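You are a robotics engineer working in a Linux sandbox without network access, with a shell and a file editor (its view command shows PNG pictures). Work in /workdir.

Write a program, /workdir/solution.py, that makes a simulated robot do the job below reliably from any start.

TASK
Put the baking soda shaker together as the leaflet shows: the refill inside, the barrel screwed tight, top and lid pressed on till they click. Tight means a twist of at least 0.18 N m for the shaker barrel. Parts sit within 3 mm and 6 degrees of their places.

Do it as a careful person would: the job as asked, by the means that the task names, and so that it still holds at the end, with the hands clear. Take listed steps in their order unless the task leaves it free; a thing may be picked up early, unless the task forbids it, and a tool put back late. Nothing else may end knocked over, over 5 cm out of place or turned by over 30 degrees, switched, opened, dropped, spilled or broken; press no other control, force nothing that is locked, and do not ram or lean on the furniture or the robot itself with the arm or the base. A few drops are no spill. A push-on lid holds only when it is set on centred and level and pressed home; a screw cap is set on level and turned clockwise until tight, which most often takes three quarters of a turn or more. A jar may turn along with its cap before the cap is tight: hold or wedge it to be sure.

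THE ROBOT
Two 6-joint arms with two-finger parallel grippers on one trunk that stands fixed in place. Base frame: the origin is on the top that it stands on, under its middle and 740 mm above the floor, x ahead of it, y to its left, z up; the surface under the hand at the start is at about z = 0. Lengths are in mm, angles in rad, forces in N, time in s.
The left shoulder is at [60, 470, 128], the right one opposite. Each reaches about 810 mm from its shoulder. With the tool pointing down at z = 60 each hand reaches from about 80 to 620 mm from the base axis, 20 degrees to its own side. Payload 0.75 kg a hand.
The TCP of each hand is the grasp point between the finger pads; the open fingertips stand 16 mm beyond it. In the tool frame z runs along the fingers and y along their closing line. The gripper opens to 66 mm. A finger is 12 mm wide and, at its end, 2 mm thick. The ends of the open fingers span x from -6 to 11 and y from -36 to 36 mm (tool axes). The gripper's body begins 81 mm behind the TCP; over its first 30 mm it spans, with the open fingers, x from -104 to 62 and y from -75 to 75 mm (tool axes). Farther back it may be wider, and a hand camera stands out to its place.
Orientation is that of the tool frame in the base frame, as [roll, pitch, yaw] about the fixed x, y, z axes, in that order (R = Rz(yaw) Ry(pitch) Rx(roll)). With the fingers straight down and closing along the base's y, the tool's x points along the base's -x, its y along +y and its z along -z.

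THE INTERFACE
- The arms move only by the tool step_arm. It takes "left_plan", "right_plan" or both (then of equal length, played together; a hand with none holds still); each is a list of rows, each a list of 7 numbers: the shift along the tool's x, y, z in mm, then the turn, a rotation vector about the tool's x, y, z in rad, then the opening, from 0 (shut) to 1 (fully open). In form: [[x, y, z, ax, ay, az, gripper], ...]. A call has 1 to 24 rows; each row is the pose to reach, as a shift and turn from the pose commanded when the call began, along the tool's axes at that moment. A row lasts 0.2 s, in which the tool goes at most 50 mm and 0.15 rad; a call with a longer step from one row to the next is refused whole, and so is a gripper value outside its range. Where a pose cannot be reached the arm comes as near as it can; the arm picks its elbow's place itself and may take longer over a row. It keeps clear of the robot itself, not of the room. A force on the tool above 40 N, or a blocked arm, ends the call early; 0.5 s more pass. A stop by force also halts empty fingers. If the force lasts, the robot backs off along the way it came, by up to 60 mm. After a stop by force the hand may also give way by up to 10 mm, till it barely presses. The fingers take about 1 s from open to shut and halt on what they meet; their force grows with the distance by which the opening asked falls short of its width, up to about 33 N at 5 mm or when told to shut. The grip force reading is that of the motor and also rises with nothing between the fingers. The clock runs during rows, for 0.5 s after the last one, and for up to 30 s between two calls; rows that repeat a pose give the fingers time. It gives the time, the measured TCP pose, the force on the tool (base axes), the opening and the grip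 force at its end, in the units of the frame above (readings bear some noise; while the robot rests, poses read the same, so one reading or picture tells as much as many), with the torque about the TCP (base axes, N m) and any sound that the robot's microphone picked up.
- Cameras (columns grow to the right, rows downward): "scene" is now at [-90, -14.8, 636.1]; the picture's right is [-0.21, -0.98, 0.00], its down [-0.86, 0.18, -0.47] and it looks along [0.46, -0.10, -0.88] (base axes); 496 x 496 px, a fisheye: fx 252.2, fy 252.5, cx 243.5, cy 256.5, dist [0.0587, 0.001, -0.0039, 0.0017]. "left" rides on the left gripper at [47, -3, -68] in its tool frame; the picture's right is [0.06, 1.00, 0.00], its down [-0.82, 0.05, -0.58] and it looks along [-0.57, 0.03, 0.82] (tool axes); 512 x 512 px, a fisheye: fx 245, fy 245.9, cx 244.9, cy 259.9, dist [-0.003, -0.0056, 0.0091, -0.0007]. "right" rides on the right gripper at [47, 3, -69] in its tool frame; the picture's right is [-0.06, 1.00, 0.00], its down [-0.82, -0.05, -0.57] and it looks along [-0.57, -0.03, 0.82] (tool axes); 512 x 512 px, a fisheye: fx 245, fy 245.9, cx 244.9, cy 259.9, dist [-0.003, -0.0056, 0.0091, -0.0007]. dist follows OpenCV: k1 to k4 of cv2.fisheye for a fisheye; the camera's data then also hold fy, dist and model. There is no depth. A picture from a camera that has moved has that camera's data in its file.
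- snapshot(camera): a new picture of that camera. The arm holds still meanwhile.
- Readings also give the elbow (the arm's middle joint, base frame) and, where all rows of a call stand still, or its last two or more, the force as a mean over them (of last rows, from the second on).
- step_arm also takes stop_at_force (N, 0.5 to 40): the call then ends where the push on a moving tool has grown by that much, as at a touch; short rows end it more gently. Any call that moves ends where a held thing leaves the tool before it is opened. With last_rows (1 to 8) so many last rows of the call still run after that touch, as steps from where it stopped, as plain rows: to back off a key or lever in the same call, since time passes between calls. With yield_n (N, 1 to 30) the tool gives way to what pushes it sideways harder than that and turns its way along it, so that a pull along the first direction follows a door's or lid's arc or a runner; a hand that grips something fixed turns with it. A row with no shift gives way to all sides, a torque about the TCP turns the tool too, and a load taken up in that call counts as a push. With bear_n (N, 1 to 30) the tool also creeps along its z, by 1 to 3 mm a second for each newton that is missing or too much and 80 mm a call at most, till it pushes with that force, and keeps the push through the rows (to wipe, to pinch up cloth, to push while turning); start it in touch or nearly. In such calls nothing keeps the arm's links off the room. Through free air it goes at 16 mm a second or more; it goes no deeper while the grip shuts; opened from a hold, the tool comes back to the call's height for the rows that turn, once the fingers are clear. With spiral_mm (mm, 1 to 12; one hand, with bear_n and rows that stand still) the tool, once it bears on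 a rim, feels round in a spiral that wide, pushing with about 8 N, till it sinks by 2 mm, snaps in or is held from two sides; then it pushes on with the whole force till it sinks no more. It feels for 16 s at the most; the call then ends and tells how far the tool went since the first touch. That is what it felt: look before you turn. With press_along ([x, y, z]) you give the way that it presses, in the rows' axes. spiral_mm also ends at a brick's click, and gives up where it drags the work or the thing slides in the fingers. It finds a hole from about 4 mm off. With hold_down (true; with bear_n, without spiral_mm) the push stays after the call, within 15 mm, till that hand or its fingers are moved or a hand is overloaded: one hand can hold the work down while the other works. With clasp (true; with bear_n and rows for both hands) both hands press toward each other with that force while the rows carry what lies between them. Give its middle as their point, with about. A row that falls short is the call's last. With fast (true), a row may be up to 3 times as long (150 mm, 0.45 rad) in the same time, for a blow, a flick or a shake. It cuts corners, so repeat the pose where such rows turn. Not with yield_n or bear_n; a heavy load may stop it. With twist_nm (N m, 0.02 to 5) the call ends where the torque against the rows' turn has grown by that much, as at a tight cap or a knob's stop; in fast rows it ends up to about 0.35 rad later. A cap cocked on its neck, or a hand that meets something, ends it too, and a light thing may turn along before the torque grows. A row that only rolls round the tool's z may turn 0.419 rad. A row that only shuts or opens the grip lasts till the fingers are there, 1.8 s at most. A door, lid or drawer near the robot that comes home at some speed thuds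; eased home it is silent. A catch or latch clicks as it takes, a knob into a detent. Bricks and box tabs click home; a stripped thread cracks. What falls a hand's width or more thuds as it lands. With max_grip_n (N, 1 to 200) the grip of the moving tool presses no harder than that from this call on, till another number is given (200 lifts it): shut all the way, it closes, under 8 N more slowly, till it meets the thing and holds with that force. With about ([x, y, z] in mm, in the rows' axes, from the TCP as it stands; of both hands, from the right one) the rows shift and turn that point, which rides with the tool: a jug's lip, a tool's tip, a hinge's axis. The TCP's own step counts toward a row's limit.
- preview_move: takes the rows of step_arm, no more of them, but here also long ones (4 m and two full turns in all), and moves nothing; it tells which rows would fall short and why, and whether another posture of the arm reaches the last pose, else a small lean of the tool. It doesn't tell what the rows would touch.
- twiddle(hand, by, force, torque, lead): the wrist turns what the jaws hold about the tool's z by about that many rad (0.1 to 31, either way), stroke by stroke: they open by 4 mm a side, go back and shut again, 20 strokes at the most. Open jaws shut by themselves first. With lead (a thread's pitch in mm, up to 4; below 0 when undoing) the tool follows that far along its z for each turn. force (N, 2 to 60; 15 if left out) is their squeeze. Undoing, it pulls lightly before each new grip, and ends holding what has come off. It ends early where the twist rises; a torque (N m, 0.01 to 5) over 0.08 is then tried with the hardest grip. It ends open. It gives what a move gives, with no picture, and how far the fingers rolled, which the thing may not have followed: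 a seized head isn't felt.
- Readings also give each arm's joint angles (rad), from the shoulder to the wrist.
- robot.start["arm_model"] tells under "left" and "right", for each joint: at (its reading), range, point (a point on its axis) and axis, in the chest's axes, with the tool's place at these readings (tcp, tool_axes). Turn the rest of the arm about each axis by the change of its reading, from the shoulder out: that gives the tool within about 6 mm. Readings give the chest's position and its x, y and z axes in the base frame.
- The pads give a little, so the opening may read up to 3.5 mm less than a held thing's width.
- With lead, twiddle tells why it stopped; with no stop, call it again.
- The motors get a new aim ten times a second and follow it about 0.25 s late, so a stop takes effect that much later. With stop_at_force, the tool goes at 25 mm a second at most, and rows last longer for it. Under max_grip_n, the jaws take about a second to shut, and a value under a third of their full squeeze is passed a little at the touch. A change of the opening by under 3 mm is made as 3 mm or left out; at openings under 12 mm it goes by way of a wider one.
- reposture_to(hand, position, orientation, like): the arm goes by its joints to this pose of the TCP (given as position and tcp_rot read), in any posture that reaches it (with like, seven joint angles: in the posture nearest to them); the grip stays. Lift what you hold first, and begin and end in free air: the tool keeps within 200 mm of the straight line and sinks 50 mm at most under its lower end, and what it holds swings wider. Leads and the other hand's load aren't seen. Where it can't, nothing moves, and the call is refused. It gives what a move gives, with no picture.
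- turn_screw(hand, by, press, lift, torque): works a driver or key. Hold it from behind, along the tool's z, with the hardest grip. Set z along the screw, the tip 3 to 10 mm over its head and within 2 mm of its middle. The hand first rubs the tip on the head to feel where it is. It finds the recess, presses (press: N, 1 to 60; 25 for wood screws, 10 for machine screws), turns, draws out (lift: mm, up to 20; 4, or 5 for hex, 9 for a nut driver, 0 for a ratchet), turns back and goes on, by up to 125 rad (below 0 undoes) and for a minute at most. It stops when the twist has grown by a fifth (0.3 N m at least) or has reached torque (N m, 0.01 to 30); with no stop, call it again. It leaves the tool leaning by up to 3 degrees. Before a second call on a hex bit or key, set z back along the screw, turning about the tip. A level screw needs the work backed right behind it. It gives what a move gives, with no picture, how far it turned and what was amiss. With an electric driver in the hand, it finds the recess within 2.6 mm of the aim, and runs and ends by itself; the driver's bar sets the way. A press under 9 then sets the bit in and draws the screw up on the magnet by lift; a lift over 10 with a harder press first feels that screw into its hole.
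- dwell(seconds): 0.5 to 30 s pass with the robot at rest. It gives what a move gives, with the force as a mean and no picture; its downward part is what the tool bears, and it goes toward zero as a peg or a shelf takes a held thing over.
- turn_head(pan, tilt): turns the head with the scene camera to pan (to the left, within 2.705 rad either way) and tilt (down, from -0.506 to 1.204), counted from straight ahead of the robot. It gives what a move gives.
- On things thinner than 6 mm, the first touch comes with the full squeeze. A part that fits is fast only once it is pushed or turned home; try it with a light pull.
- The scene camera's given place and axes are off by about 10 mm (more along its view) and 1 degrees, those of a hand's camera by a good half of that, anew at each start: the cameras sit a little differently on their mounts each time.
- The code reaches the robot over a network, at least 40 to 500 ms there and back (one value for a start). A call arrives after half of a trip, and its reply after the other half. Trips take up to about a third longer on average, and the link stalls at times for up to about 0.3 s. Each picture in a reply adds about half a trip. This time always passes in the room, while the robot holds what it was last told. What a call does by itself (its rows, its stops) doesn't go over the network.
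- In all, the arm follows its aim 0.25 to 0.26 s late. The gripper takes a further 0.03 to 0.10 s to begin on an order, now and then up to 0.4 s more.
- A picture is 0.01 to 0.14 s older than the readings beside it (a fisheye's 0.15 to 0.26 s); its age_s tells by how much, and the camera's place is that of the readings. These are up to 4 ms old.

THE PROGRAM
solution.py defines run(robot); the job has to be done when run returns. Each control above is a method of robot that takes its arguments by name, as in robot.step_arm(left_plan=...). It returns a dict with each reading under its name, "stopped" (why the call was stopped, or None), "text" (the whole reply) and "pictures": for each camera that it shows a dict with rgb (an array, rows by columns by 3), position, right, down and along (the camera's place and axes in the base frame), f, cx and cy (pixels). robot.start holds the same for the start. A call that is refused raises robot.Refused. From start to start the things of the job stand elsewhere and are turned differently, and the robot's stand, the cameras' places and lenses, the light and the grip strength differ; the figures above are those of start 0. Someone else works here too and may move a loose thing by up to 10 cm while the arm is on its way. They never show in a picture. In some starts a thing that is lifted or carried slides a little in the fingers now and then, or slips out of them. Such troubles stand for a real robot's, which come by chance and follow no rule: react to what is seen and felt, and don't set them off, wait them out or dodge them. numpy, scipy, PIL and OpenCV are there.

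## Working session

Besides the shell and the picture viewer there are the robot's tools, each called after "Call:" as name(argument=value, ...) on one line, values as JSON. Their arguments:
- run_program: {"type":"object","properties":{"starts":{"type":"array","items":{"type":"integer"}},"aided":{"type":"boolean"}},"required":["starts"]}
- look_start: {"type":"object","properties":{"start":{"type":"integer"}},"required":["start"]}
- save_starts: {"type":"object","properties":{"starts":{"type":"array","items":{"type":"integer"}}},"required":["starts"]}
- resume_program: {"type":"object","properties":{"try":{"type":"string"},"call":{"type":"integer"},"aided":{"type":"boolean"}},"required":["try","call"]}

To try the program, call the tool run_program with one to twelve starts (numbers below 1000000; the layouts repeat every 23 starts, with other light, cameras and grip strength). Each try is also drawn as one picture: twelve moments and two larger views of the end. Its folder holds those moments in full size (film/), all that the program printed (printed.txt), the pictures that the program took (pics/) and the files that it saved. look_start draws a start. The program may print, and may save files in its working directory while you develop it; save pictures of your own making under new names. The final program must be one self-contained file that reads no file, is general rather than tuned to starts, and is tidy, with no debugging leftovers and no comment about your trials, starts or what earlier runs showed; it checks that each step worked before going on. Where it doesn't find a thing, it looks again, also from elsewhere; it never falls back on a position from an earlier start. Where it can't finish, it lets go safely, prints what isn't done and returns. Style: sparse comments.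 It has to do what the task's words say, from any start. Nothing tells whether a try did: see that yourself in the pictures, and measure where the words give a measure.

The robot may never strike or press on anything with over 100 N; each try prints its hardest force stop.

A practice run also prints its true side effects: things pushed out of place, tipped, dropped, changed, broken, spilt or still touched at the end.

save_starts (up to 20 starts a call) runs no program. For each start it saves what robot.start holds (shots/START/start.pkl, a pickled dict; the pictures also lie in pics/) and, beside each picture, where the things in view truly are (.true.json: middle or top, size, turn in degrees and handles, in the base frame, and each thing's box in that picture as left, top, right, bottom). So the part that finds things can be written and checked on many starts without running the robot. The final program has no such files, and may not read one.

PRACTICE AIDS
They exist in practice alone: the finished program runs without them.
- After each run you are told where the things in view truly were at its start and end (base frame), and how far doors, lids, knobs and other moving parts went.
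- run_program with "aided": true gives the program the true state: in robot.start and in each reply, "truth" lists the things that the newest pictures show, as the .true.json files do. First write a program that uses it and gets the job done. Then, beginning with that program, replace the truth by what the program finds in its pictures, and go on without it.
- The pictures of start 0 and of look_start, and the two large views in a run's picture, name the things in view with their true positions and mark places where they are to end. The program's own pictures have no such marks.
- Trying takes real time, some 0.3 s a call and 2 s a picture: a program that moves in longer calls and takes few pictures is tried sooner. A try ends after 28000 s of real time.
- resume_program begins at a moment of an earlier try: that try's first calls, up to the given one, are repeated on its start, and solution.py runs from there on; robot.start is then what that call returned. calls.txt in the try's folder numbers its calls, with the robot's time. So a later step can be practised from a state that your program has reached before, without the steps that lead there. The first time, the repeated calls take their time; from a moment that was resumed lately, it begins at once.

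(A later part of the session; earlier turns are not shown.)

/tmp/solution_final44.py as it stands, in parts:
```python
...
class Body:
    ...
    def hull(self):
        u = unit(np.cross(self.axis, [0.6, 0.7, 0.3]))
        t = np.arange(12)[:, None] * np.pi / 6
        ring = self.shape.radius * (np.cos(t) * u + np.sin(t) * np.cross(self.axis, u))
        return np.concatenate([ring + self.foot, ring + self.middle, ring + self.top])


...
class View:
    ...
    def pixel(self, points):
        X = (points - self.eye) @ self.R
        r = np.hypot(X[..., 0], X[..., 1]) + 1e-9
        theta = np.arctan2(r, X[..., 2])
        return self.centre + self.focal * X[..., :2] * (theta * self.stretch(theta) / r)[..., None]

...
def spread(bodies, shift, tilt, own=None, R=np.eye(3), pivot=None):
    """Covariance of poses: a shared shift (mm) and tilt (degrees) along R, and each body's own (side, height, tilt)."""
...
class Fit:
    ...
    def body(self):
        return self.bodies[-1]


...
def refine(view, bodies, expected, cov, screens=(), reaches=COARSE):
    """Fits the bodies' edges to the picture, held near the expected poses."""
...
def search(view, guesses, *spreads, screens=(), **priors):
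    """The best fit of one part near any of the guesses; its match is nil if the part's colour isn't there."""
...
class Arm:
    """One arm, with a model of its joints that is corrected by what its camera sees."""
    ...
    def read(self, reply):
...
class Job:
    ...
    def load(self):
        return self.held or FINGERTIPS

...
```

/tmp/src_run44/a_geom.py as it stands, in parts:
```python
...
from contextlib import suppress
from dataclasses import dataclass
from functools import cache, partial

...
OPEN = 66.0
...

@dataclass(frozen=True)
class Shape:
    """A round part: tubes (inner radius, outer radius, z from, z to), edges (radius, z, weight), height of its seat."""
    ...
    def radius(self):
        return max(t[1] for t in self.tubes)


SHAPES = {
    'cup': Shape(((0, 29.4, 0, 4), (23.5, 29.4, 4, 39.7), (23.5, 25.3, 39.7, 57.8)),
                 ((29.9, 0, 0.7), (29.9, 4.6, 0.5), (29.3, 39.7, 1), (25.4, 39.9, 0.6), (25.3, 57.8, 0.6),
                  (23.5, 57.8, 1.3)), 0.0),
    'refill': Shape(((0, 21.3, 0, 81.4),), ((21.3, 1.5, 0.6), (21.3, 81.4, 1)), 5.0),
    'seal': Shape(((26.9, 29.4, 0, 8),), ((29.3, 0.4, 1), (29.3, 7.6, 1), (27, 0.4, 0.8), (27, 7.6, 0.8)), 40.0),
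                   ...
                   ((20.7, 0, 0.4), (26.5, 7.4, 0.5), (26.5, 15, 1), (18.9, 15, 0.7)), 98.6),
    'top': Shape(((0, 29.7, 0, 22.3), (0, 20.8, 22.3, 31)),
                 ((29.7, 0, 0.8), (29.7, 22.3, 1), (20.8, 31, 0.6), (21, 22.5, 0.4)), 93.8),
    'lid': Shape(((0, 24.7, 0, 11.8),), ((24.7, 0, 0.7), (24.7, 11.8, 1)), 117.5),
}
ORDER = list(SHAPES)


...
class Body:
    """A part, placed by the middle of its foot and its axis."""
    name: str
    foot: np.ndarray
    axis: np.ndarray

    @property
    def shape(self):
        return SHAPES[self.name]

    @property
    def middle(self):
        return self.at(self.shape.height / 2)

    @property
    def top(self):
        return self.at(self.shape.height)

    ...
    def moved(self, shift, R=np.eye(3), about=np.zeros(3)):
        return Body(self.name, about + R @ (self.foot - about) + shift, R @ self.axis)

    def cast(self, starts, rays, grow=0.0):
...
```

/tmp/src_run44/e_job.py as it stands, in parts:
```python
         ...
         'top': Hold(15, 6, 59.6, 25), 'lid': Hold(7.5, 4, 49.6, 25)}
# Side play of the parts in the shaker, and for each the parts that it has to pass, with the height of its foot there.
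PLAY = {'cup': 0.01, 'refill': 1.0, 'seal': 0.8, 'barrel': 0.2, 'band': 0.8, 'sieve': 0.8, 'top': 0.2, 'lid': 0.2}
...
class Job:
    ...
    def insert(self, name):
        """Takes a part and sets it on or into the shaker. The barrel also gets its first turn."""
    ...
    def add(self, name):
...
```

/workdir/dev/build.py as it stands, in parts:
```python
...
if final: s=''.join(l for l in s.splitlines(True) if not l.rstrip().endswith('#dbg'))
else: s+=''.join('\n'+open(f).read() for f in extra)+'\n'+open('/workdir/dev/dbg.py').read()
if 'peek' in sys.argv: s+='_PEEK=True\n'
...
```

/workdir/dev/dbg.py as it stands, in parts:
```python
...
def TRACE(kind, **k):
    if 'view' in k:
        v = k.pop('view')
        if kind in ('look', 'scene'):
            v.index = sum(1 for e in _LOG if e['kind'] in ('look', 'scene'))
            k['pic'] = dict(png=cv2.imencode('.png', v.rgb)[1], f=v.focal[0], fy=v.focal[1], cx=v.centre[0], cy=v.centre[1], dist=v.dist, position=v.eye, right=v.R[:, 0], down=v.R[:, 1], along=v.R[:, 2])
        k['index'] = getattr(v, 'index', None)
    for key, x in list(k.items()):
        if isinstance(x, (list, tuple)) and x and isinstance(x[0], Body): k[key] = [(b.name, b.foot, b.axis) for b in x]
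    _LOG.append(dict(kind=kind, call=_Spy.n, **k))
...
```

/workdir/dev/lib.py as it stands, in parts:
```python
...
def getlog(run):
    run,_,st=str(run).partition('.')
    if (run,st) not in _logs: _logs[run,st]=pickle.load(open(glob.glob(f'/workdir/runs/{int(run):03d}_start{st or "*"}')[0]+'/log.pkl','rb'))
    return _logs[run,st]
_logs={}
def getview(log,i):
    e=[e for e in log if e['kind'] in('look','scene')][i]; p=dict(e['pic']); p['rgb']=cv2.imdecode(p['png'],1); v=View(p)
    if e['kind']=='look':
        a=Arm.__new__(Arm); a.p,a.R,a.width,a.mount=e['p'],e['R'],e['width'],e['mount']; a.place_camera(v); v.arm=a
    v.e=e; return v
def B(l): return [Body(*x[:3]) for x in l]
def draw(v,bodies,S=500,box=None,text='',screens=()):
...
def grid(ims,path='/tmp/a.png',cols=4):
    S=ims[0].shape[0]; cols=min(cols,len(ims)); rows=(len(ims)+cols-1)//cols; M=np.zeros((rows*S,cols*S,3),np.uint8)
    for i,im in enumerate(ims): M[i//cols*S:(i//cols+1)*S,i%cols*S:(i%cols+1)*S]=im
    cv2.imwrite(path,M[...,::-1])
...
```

```bash
cd /workdir && python3 - <<'E'
import re
def sub(f,a,b,n=1):
    s=open(f).read(); assert s.count(a)==n,(f,a,s.count(a)); open(f,'w').write(s.replace(a,b))
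g='src/a_geom.py'
sub(g,"from dataclasses import dataclass\n","from dataclasses import dataclass, replace\n")
sub(g,"""        return max(t[1] for t in self.tubes)

""","""        return max(t[1] for t in self.tubes)

    def mirrored(self):
        tubes = tuple((inner, outer, self.height - z1, self.height - z0) for inner, outer, z0, z1 in self.tubes[::-1])
        return Shape(tubes, tuple((r, self.height - z, w) for r, z, w in self.rings), self.seat)

""")
sub(g,"""    'top': Shape(((0, 29.7, 0, 22.3), (0, 20.8, 22.3, 31)),
                 ((29.7, 0, 0.8), (29.7, 22.3, 1), (20.8, 31, 0.6), (21, 22.5, 0.4)), 93.8),
    'lid': Shape(((0, 24.7, 0, 11.8),), ((24.7, 0, 0.7), (24.7, 11.8, 1)), 117.5),
}
ORDER = list(SHAPES)
""","""    'top': Shape(((27.3, 29.7, 0, 22.3), (0, 29.7, 20, 22.3), (0, 20.8, 22.3, 31)),
                 ((29.7, 0, 0.8), (29.7, 22.3, 1), (20.8, 31, 0.6), (21, 22.5, 0.4), (27.3, 0, 1)), 93.8),
    'lid': Shape(((21.2, 24.7, 0, 11.8), (0, 24.7, 9.5, 11.8)), ((24.7, 0, 0.7), (24.7, 11.8, 1), (21.2, 0, 1)), 117.5),
}
UPTURNED_SHAPES = {name: shape.mirrored() for name, shape in SHAPES.items()}
ORDER = list(SHAPES)


@dataclass(frozen=True)
class Hold:
    \"\"\"Height of the gripped point on a part's axis, how far the fingertips reach beyond it, and the width there.\"\"\"
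    height: float
    depth: float
    width: float
    force: float = 200
    inside: bool = False

    @property
    def opening(self):
        return self.width - 10 if self.inside else OPEN

    @property
    def closing(self):
        return self.width + 3 if self.inside else 0

    def holds(self, width):
        return width < self.width + 2.2 if self.inside else abs(width - self.width) < 6


HOLDS = {'cup': Hold(52, 6, 50.6, 20), 'refill': Hold(72, 9, 42.7, 9), 'seal': Hold(8, 2.9, 45.9, inside=True),
         'barrel': Hold(48, 10, 52.5), 'band': Hold(28, 4, 46, inside=True), 'sieve': Hold(11.5, 2.7, 53, 12),
         'top': Hold(15, 6, 59.6, 25), 'lid': Hold(7.5, 4, 49.6, 25)}
UPTURNED_HOLDS = {'cup': Hold(50, 6, 59.4, 20), 'refill': HOLDS['refill'], 'barrel': Hold(51, 5, 59.2, 20),
                  'band': Hold(20, 6, 59.8, 8), 'sieve': Hold(12, 2.7, 41.4, 12), 'top': Hold(22, 6, 59.6, 20),
                  'lid': Hold(7.5, 4, 49.6, 20)}
""")
sub(g,'''    """A part, placed by the middle of its foot and its axis."""
    name: str
    foot: np.ndarray
    axis: np.ndarray

    @property
    def shape(self):
        return SHAPES[self.name]
''','''    """A part, placed by the middle of its foot and its axis. An upturned one has its top for a foot."""
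    name: str
    foot: np.ndarray
    axis: np.ndarray
    upturned: bool = False

    @property
    def shape(self):
        return (UPTURNED_SHAPES if self.upturned else SHAPES)[self.name]

    @property
    def hold(self):
        return (UPTURNED_HOLDS if self.upturned else HOLDS)[self.name]
''')
sub(g,'''        return Body(self.name, about + R @ (self.foot - about) + shift, R @ self.axis)
''','''        return Body(self.name, about + R @ (self.foot - about) + shift, R @ self.axis, self.upturned)

    def inverted(self):
        """The part turned end for end in its place."""
        return replace(self, upturned=not self.upturned)

    def from_other_end(self):
        return Body(self.name, self.top, -self.axis, not self.upturned)
''')
e='src/e_job.py'
s=open(e).read()
i=s.index('@dataclass(frozen=True)\nclass Hold'); j=s.index('# Side play of the parts')
open(e,'w').write(s[:i]+s[j:])
d='dev/dbg.py'
sub(d,"[(b.name, b.foot, b.axis) for b in x]","[(b.name, b.foot, b.axis, b.upturned) for b in x]")
sub('dev/lib.py',"Body(*x[:3])","Body(*x[:4]) if len(x)>3 and isinstance(x[3],bool) else Body(*x[:3])")
E
cat > dev/flip1.py <<'E'
# false-flip test on the first looks of logged runs
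import sys; sys.path.insert(0,'/workdir/dev')
from lib import *
import lib
for run in sys.argv[1:]:
    log=getlog(run); done=set()
    for e in log:
        if e['kind']=='fit' and e['shift']==8 and len(e['expected'])==1 and e['index'] not in done:
            g=B(e['expected'])[0]
            if g.name not in('cup','barrel','sieve','top','lid'): continue
            done.add(e['index']); v=getview(log,e['index'])
            gs=[B(x['expected'])[0] for x in log if x['kind']=='fit' and x['index']==e['index'] and x['shift']==8]
            gs=[x for x in gs if x.upturned==g.upturned]
            a=search(v,gs,8,4,screens=B(e['screens'])); b=search(v,[x.inverted() for x in gs],8,4,screens=B(e['screens']))
            print(run,e['index'],g.name,'old %.2f'%e['matches'][0],'same %.2f %.1f'%(a.match,a.merit),'inv %.2f %.1f'%(b.match,b.merit),'diff %.1f'%(a.merit-b.merit),flush=True)
    lib._logs.clear()
E
(OMP_NUM_THREADS=1 python3 dev/flip1.py 45.109 43.92 43.93 43.94 43.95 43.96 43.97 > /tmp/f1 2>&1 & OMP_NUM_THREADS=1 python3 dev/flip1.py 45.110 43.98 43.99 43.100 43.101 43.102 43.103 > /tmp/f2 2>&1; wait); cat /tmp/f1 /tmp/f2 | sort -k3,3 -k13,13g | awk '{c[$3]++; if(c[$3]<=7) print}'
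```

```text
43.103 47 barrel old 0.70 same 0.70 142.4 inv 0.55 107.2 diff 35.2
43.95 53 barrel old 0.69 same 0.69 133.2 inv 0.50 91.9 diff 41.3
43.96 48 barrel old 0.69 same 0.69 138.4 inv 0.49 89.0 diff 49.4
43.94 68 barrel old 0.70 same 0.70 141.9 inv 0.50 92.3 diff 49.6
43.97 67 barrel old 0.68 same 0.68 141.6 inv 0.49 87.7 diff 53.9
43.102 47 barrel old 0.72 same 0.72 145.8 inv 0.50 91.4 diff 54.4
45.109 50 barrel old 0.74 same 0.74 147.4 inv 0.50 91.2 diff 56.2
45.110 7 cup old 0.07 same 0.07 -31.7 inv 0.02 -15.2 diff -16.5
43.102 1 cup old 0.58 same 0.58 94.5 inv 0.47 19.8 diff 74.7
43.96 1 cup old 0.67 same 0.67 98.9 inv 0.48 22.3 diff 76.6
43.93 8 cup old 0.64 same 0.64 105.6 inv 0.58 27.7 diff 77.9
43.97 7 cup old 0.67 same 0.67 109.2 inv 0.53 25.6 diff 83.6
43.97 24 cup old 0.67 same 0.67 121.9 inv 0.60 37.7 diff 84.2
43.100 1 cup old 0.69 same 0.69 120.6 inv 0.61 32.0 diff 88.6
45.110 99 lid old 0.86 same 0.86 67.6 inv 0.63 70.2 diff -2.6
43.94 116 lid old 0.77 same 0.77 51.8 inv 0.53 53.3 diff -1.5
43.99 110 lid old 0.83 same 0.83 61.5 inv 0.60 60.1 diff 1.4
43.100 95 lid old 0.82 same 0.82 67.2 inv 0.58 65.4 diff 1.8
43.92 109 lid old 0.83 same 0.83 63.3 inv 0.59 61.2 diff 2.1
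43.97 113 lid old 0.74 same 0.74 57.6 inv 0.53 55.2 diff 2.3
43.95 95 lid old 0.76 same 0.76 54.2 inv 0.53 51.0 diff 3.1
43.93 82 sieve old 0.09 same 0.09 -16.9 inv 0.12 -7.3 diff -9.6
45.110 80 sieve old 0.68 same 0.68 78.6 inv 0.52 32.7 diff 45.9
43.95 77 sieve old 0.72 same 0.72 79.6 inv 0.48 28.6 diff 51.0
43.100 77 sieve old 0.71 same 0.71 80.8 inv 0.49 28.6 diff 52.3
43.101 96 sieve old 0.71 same 0.71 82.2 inv 0.48 29.9 diff 52.3
43.99 92 sieve old 0.72 same 0.72 84.0 inv 0.49 31.2 diff 52.8
43.92 81 sieve old 0.76 same 0.76 87.1 inv 0.53 34.1 diff 53.0
45.109 126 top old 0.51 same 0.51 55.0 inv 0.63 79.8 diff -24.8
45.109 150 top old 0.52 same 0.52 57.9 inv 0.58 70.5 diff -12.6
45.109 95 top old 0.57 same 0.57 60.3 inv 0.59 71.6 diff -11.3
43.103 86 top old 0.68 same 0.68 83.3 inv 0.56 65.6 diff 17.8
43.93 93 top old 0.72 same 0.72 77.8 inv 0.54 56.7 diff 21.1
43.97 102 top old 0.61 same 0.61 73.6 inv 0.44 49.6 diff 24.0
43.99 101 top old 0.71 same 0.71 86.7 inv 0.54 61.3 diff 25.4
```

```bash
cd /workdir && cat > /tmp/t1.py <<'E'
import sys; sys.path.insert(0,'/workdir/dev')
from lib import *
log=getlog('45.109'); ims=[]
for i in (95,97,126,150):
    v=getview(log,i); e=[e for e in log if e['kind']=='fit' and e['index']==i][-1]
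    f=search(v,[B(e['bodies'])[0].inverted()],8,4)
    P=v.pixel(f.body.hull()); mid=(P.min(0)+P.max(0))/2; h=int((P.max(0)-P.min(0)).max()/2+10); box=(int(mid[0])-h,int(mid[1])-h,2*h)
    ims+= [draw(v,[],480,box,f'v{i}'),draw(v,[f.body],480,box,'%.2f'%f.match)]; print(i,f.body,f.match,f.merit)
grid(ims)
E
python3 /tmp/t1.py
```

```text
95 Body(name='top', foot=array([ 289.8, -143.5,    9.5]), axis=array([-0., -0.,  1.]), upturned=True) 0.5873286098217042 71.4360221854435
97 Body(name='top', foot=array([ 289.9, -143.4,    8.3]), axis=array([ 0., -0.,  1.]), upturned=True) 0.587250476421786 73.7435030974579
126 Body(name='top', foot=array([ 302.9, -335.8,    9.7]), axis=array([-0.,  0.,  1.]), upturned=True) 0.6245912060865826 78.10079089851199
150 Body(name='top', foot=array([ 284.9, -332.8,   10.4]), axis=array([-0., -0.,  1.]), upturned=True) 0.5872018738980962 69.72714593868285
```

View /tmp/a.png

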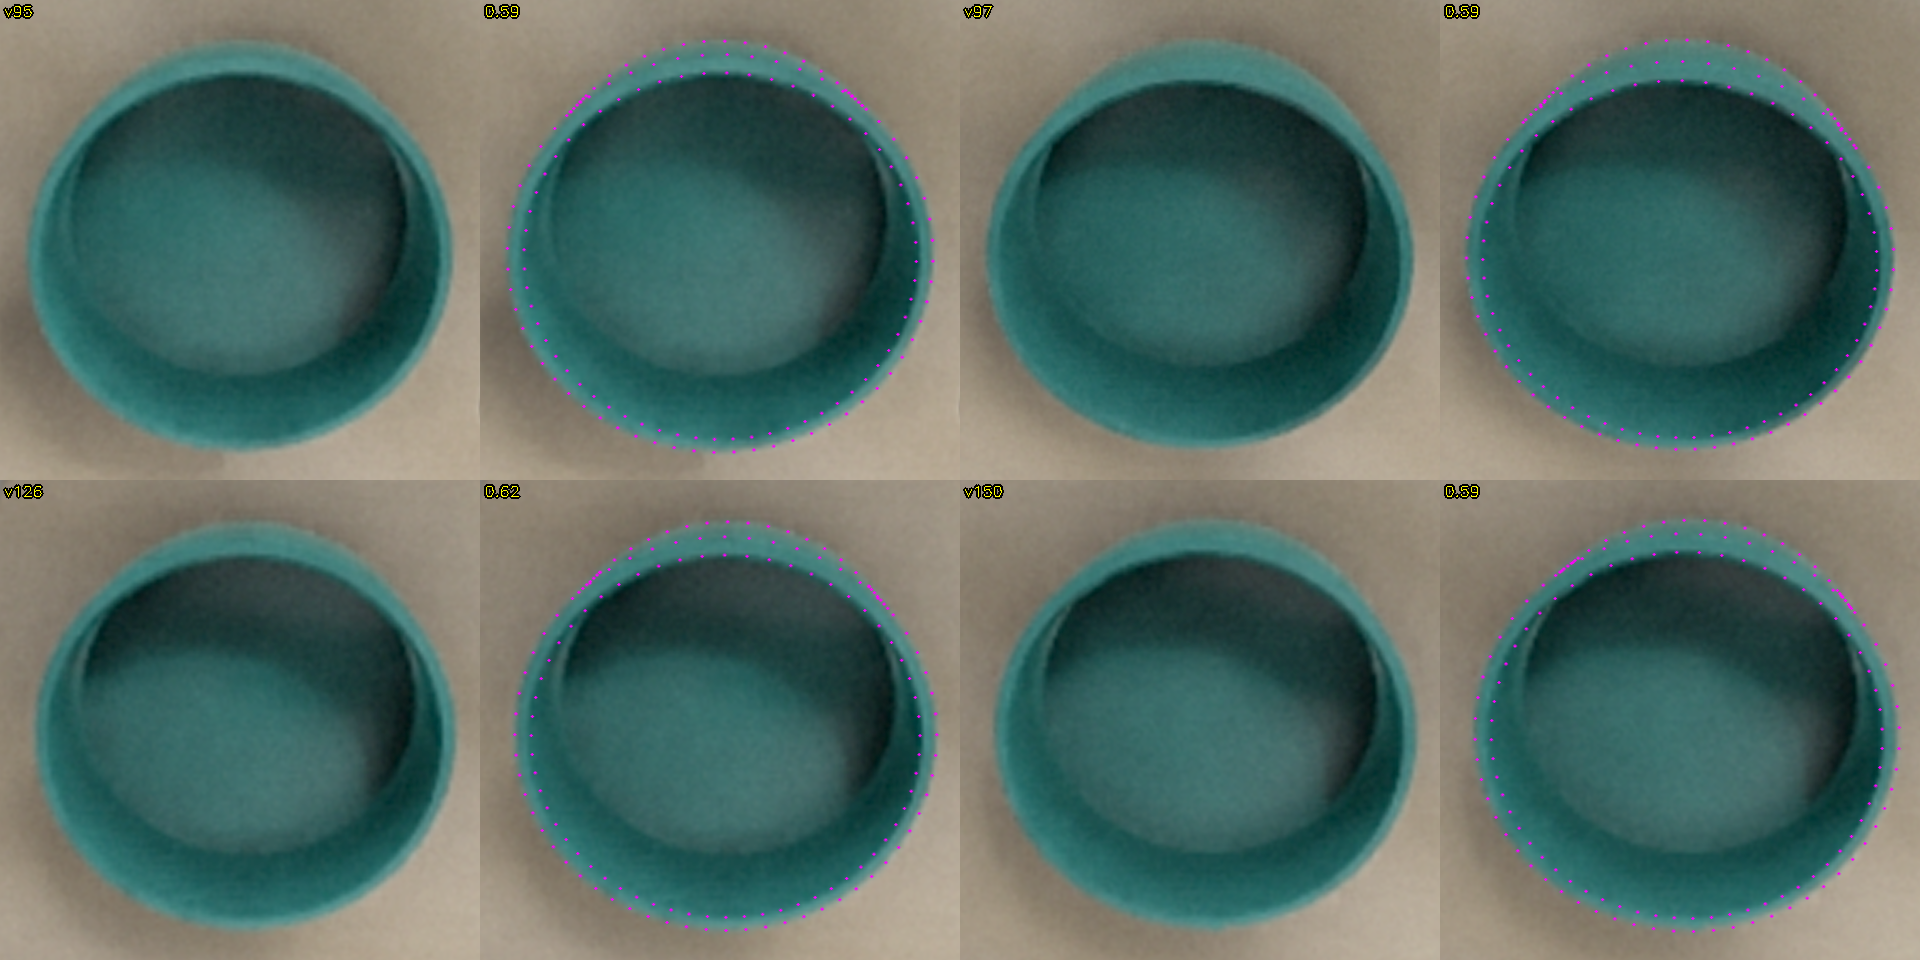

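```bash
cd /workdir && cat > /tmp/t1.py <<'E'
import sys; sys.path.insert(0,'/workdir/dev')
from lib import *
log=getlog('45.109'); items=[]
for i in (95,96,97,126,127,150):
    v=getview(log,i); e=[e for e in log if e['kind']=='fit' and e['index']==i][-1]
    items.append((v,search(v,[B(e['bodies'])[0].inverted()],8,4).body))
for ri in (26.4,26.7,27,27.3):
  row=[]
  for z in (18,19,19.5,20,20.5,21):
    UPTURNED_SHAPES['top']=Shape(((ri, 29.7, 0, 22.3), (0, 29.7, z, 22.3), (0, 20.8, 22.3, 31)),((29.7, 0, 0.8), (29.7, 22.3, 1), (20.8, 31, 0.6), (21, 22.5, 0.4), (ri, 0, 1),(ri,z,0.8)), 93.8).mirrored()
    row.append(np.mean([refine(v,[b],[b],spread([b],4,3)).merit for v,b in items]))
  print(ri,np.array(row))
E
python3 /tmp/t1.py
```

```text
26.4 [59.  59.1 57.7 54.2 53.5 50.1]
26.7 [64.8 71.7 70.7 67.7 63.2 58.5]
27 [68.8 80.3 86.4 85.7 81.2 75.2]
27.3 [ 74.6  83.2  92.9 100.1 101.3  98.1]
```

```bash
cd /workdir && sed -i 's/for ri in (26.4,26.7,27,27.3)/for ri in (27.3,27.5,27.7,27.9)/; s/for z in (18,19,19.5,20,20.5,21)/for z in (19.5,20,20.3,20.6,21,21.5)/' /tmp/t1.py && python3 /tmp/t1.py; python3 - <<'E'
import sys; sys.path.insert(0,'/workdir/dev')
from lib import *
import pickle
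r=type('R',(),{})(); r.start=pickle.load(open('/workdir/shots/0/start.pkl','rb'))
for side in('left','right'):
    a=Arm(r,side); print(a.limits.T, a.pivots, a.axes)
E
```

```text
27.3 [ 92.9 100.1 101.6 101.1  98.1  92.8]
27.5 [ 98.4 107.5 111.2 112.7 112.2 107.9]
27.7 [109.1 117.5 120.8 122.9 122.9 119.6]
27.9 [111.1 119.7 122.6 124.9 124.5 123.3]
[[-3.1 -1.8  0.  -3.1 -1.8 -3.1]
 [ 3.1  1.2  3.1  3.1  2.2  3.1]] [[ 60.  470.   80. ]
 [ 60.  470.  128. ]
 [ 22.6 468.3 431.6]
 [221.6 477.2 449.1]
 [321.1 481.6 457.8]
 [319.6 481.6 353.1]] [[ 0.   0.  -1. ]
 [-0.   1.   0. ]
 [-0.   1.   0. ]
 [-1.  -0.  -0.1]
 [-0.   1.  -0. ]
 [ 0.   0.   1. ]]
[[-3.1 -1.8  0.  -3.1 -1.8 -3.1]
 [ 3.1  1.2  3.1  3.1  2.2  3.1]] [[  60.  -470.    80. ]
 [  60.  -470.   128. ]
 [  99.6 -470.1  431.3]
 [ 298.8 -470.4  412.5]
 [ 398.3 -470.5  403. ]
 [ 396.7 -470.7  298.3]] [[ 0.   0.   1. ]
 [ 0.   1.   0. ]
 [ 0.   1.   0. ]
 [ 1.  -0.  -0.1]
 [ 0.   1.  -0. ]
 [-0.  -0.  -1. ]]
```

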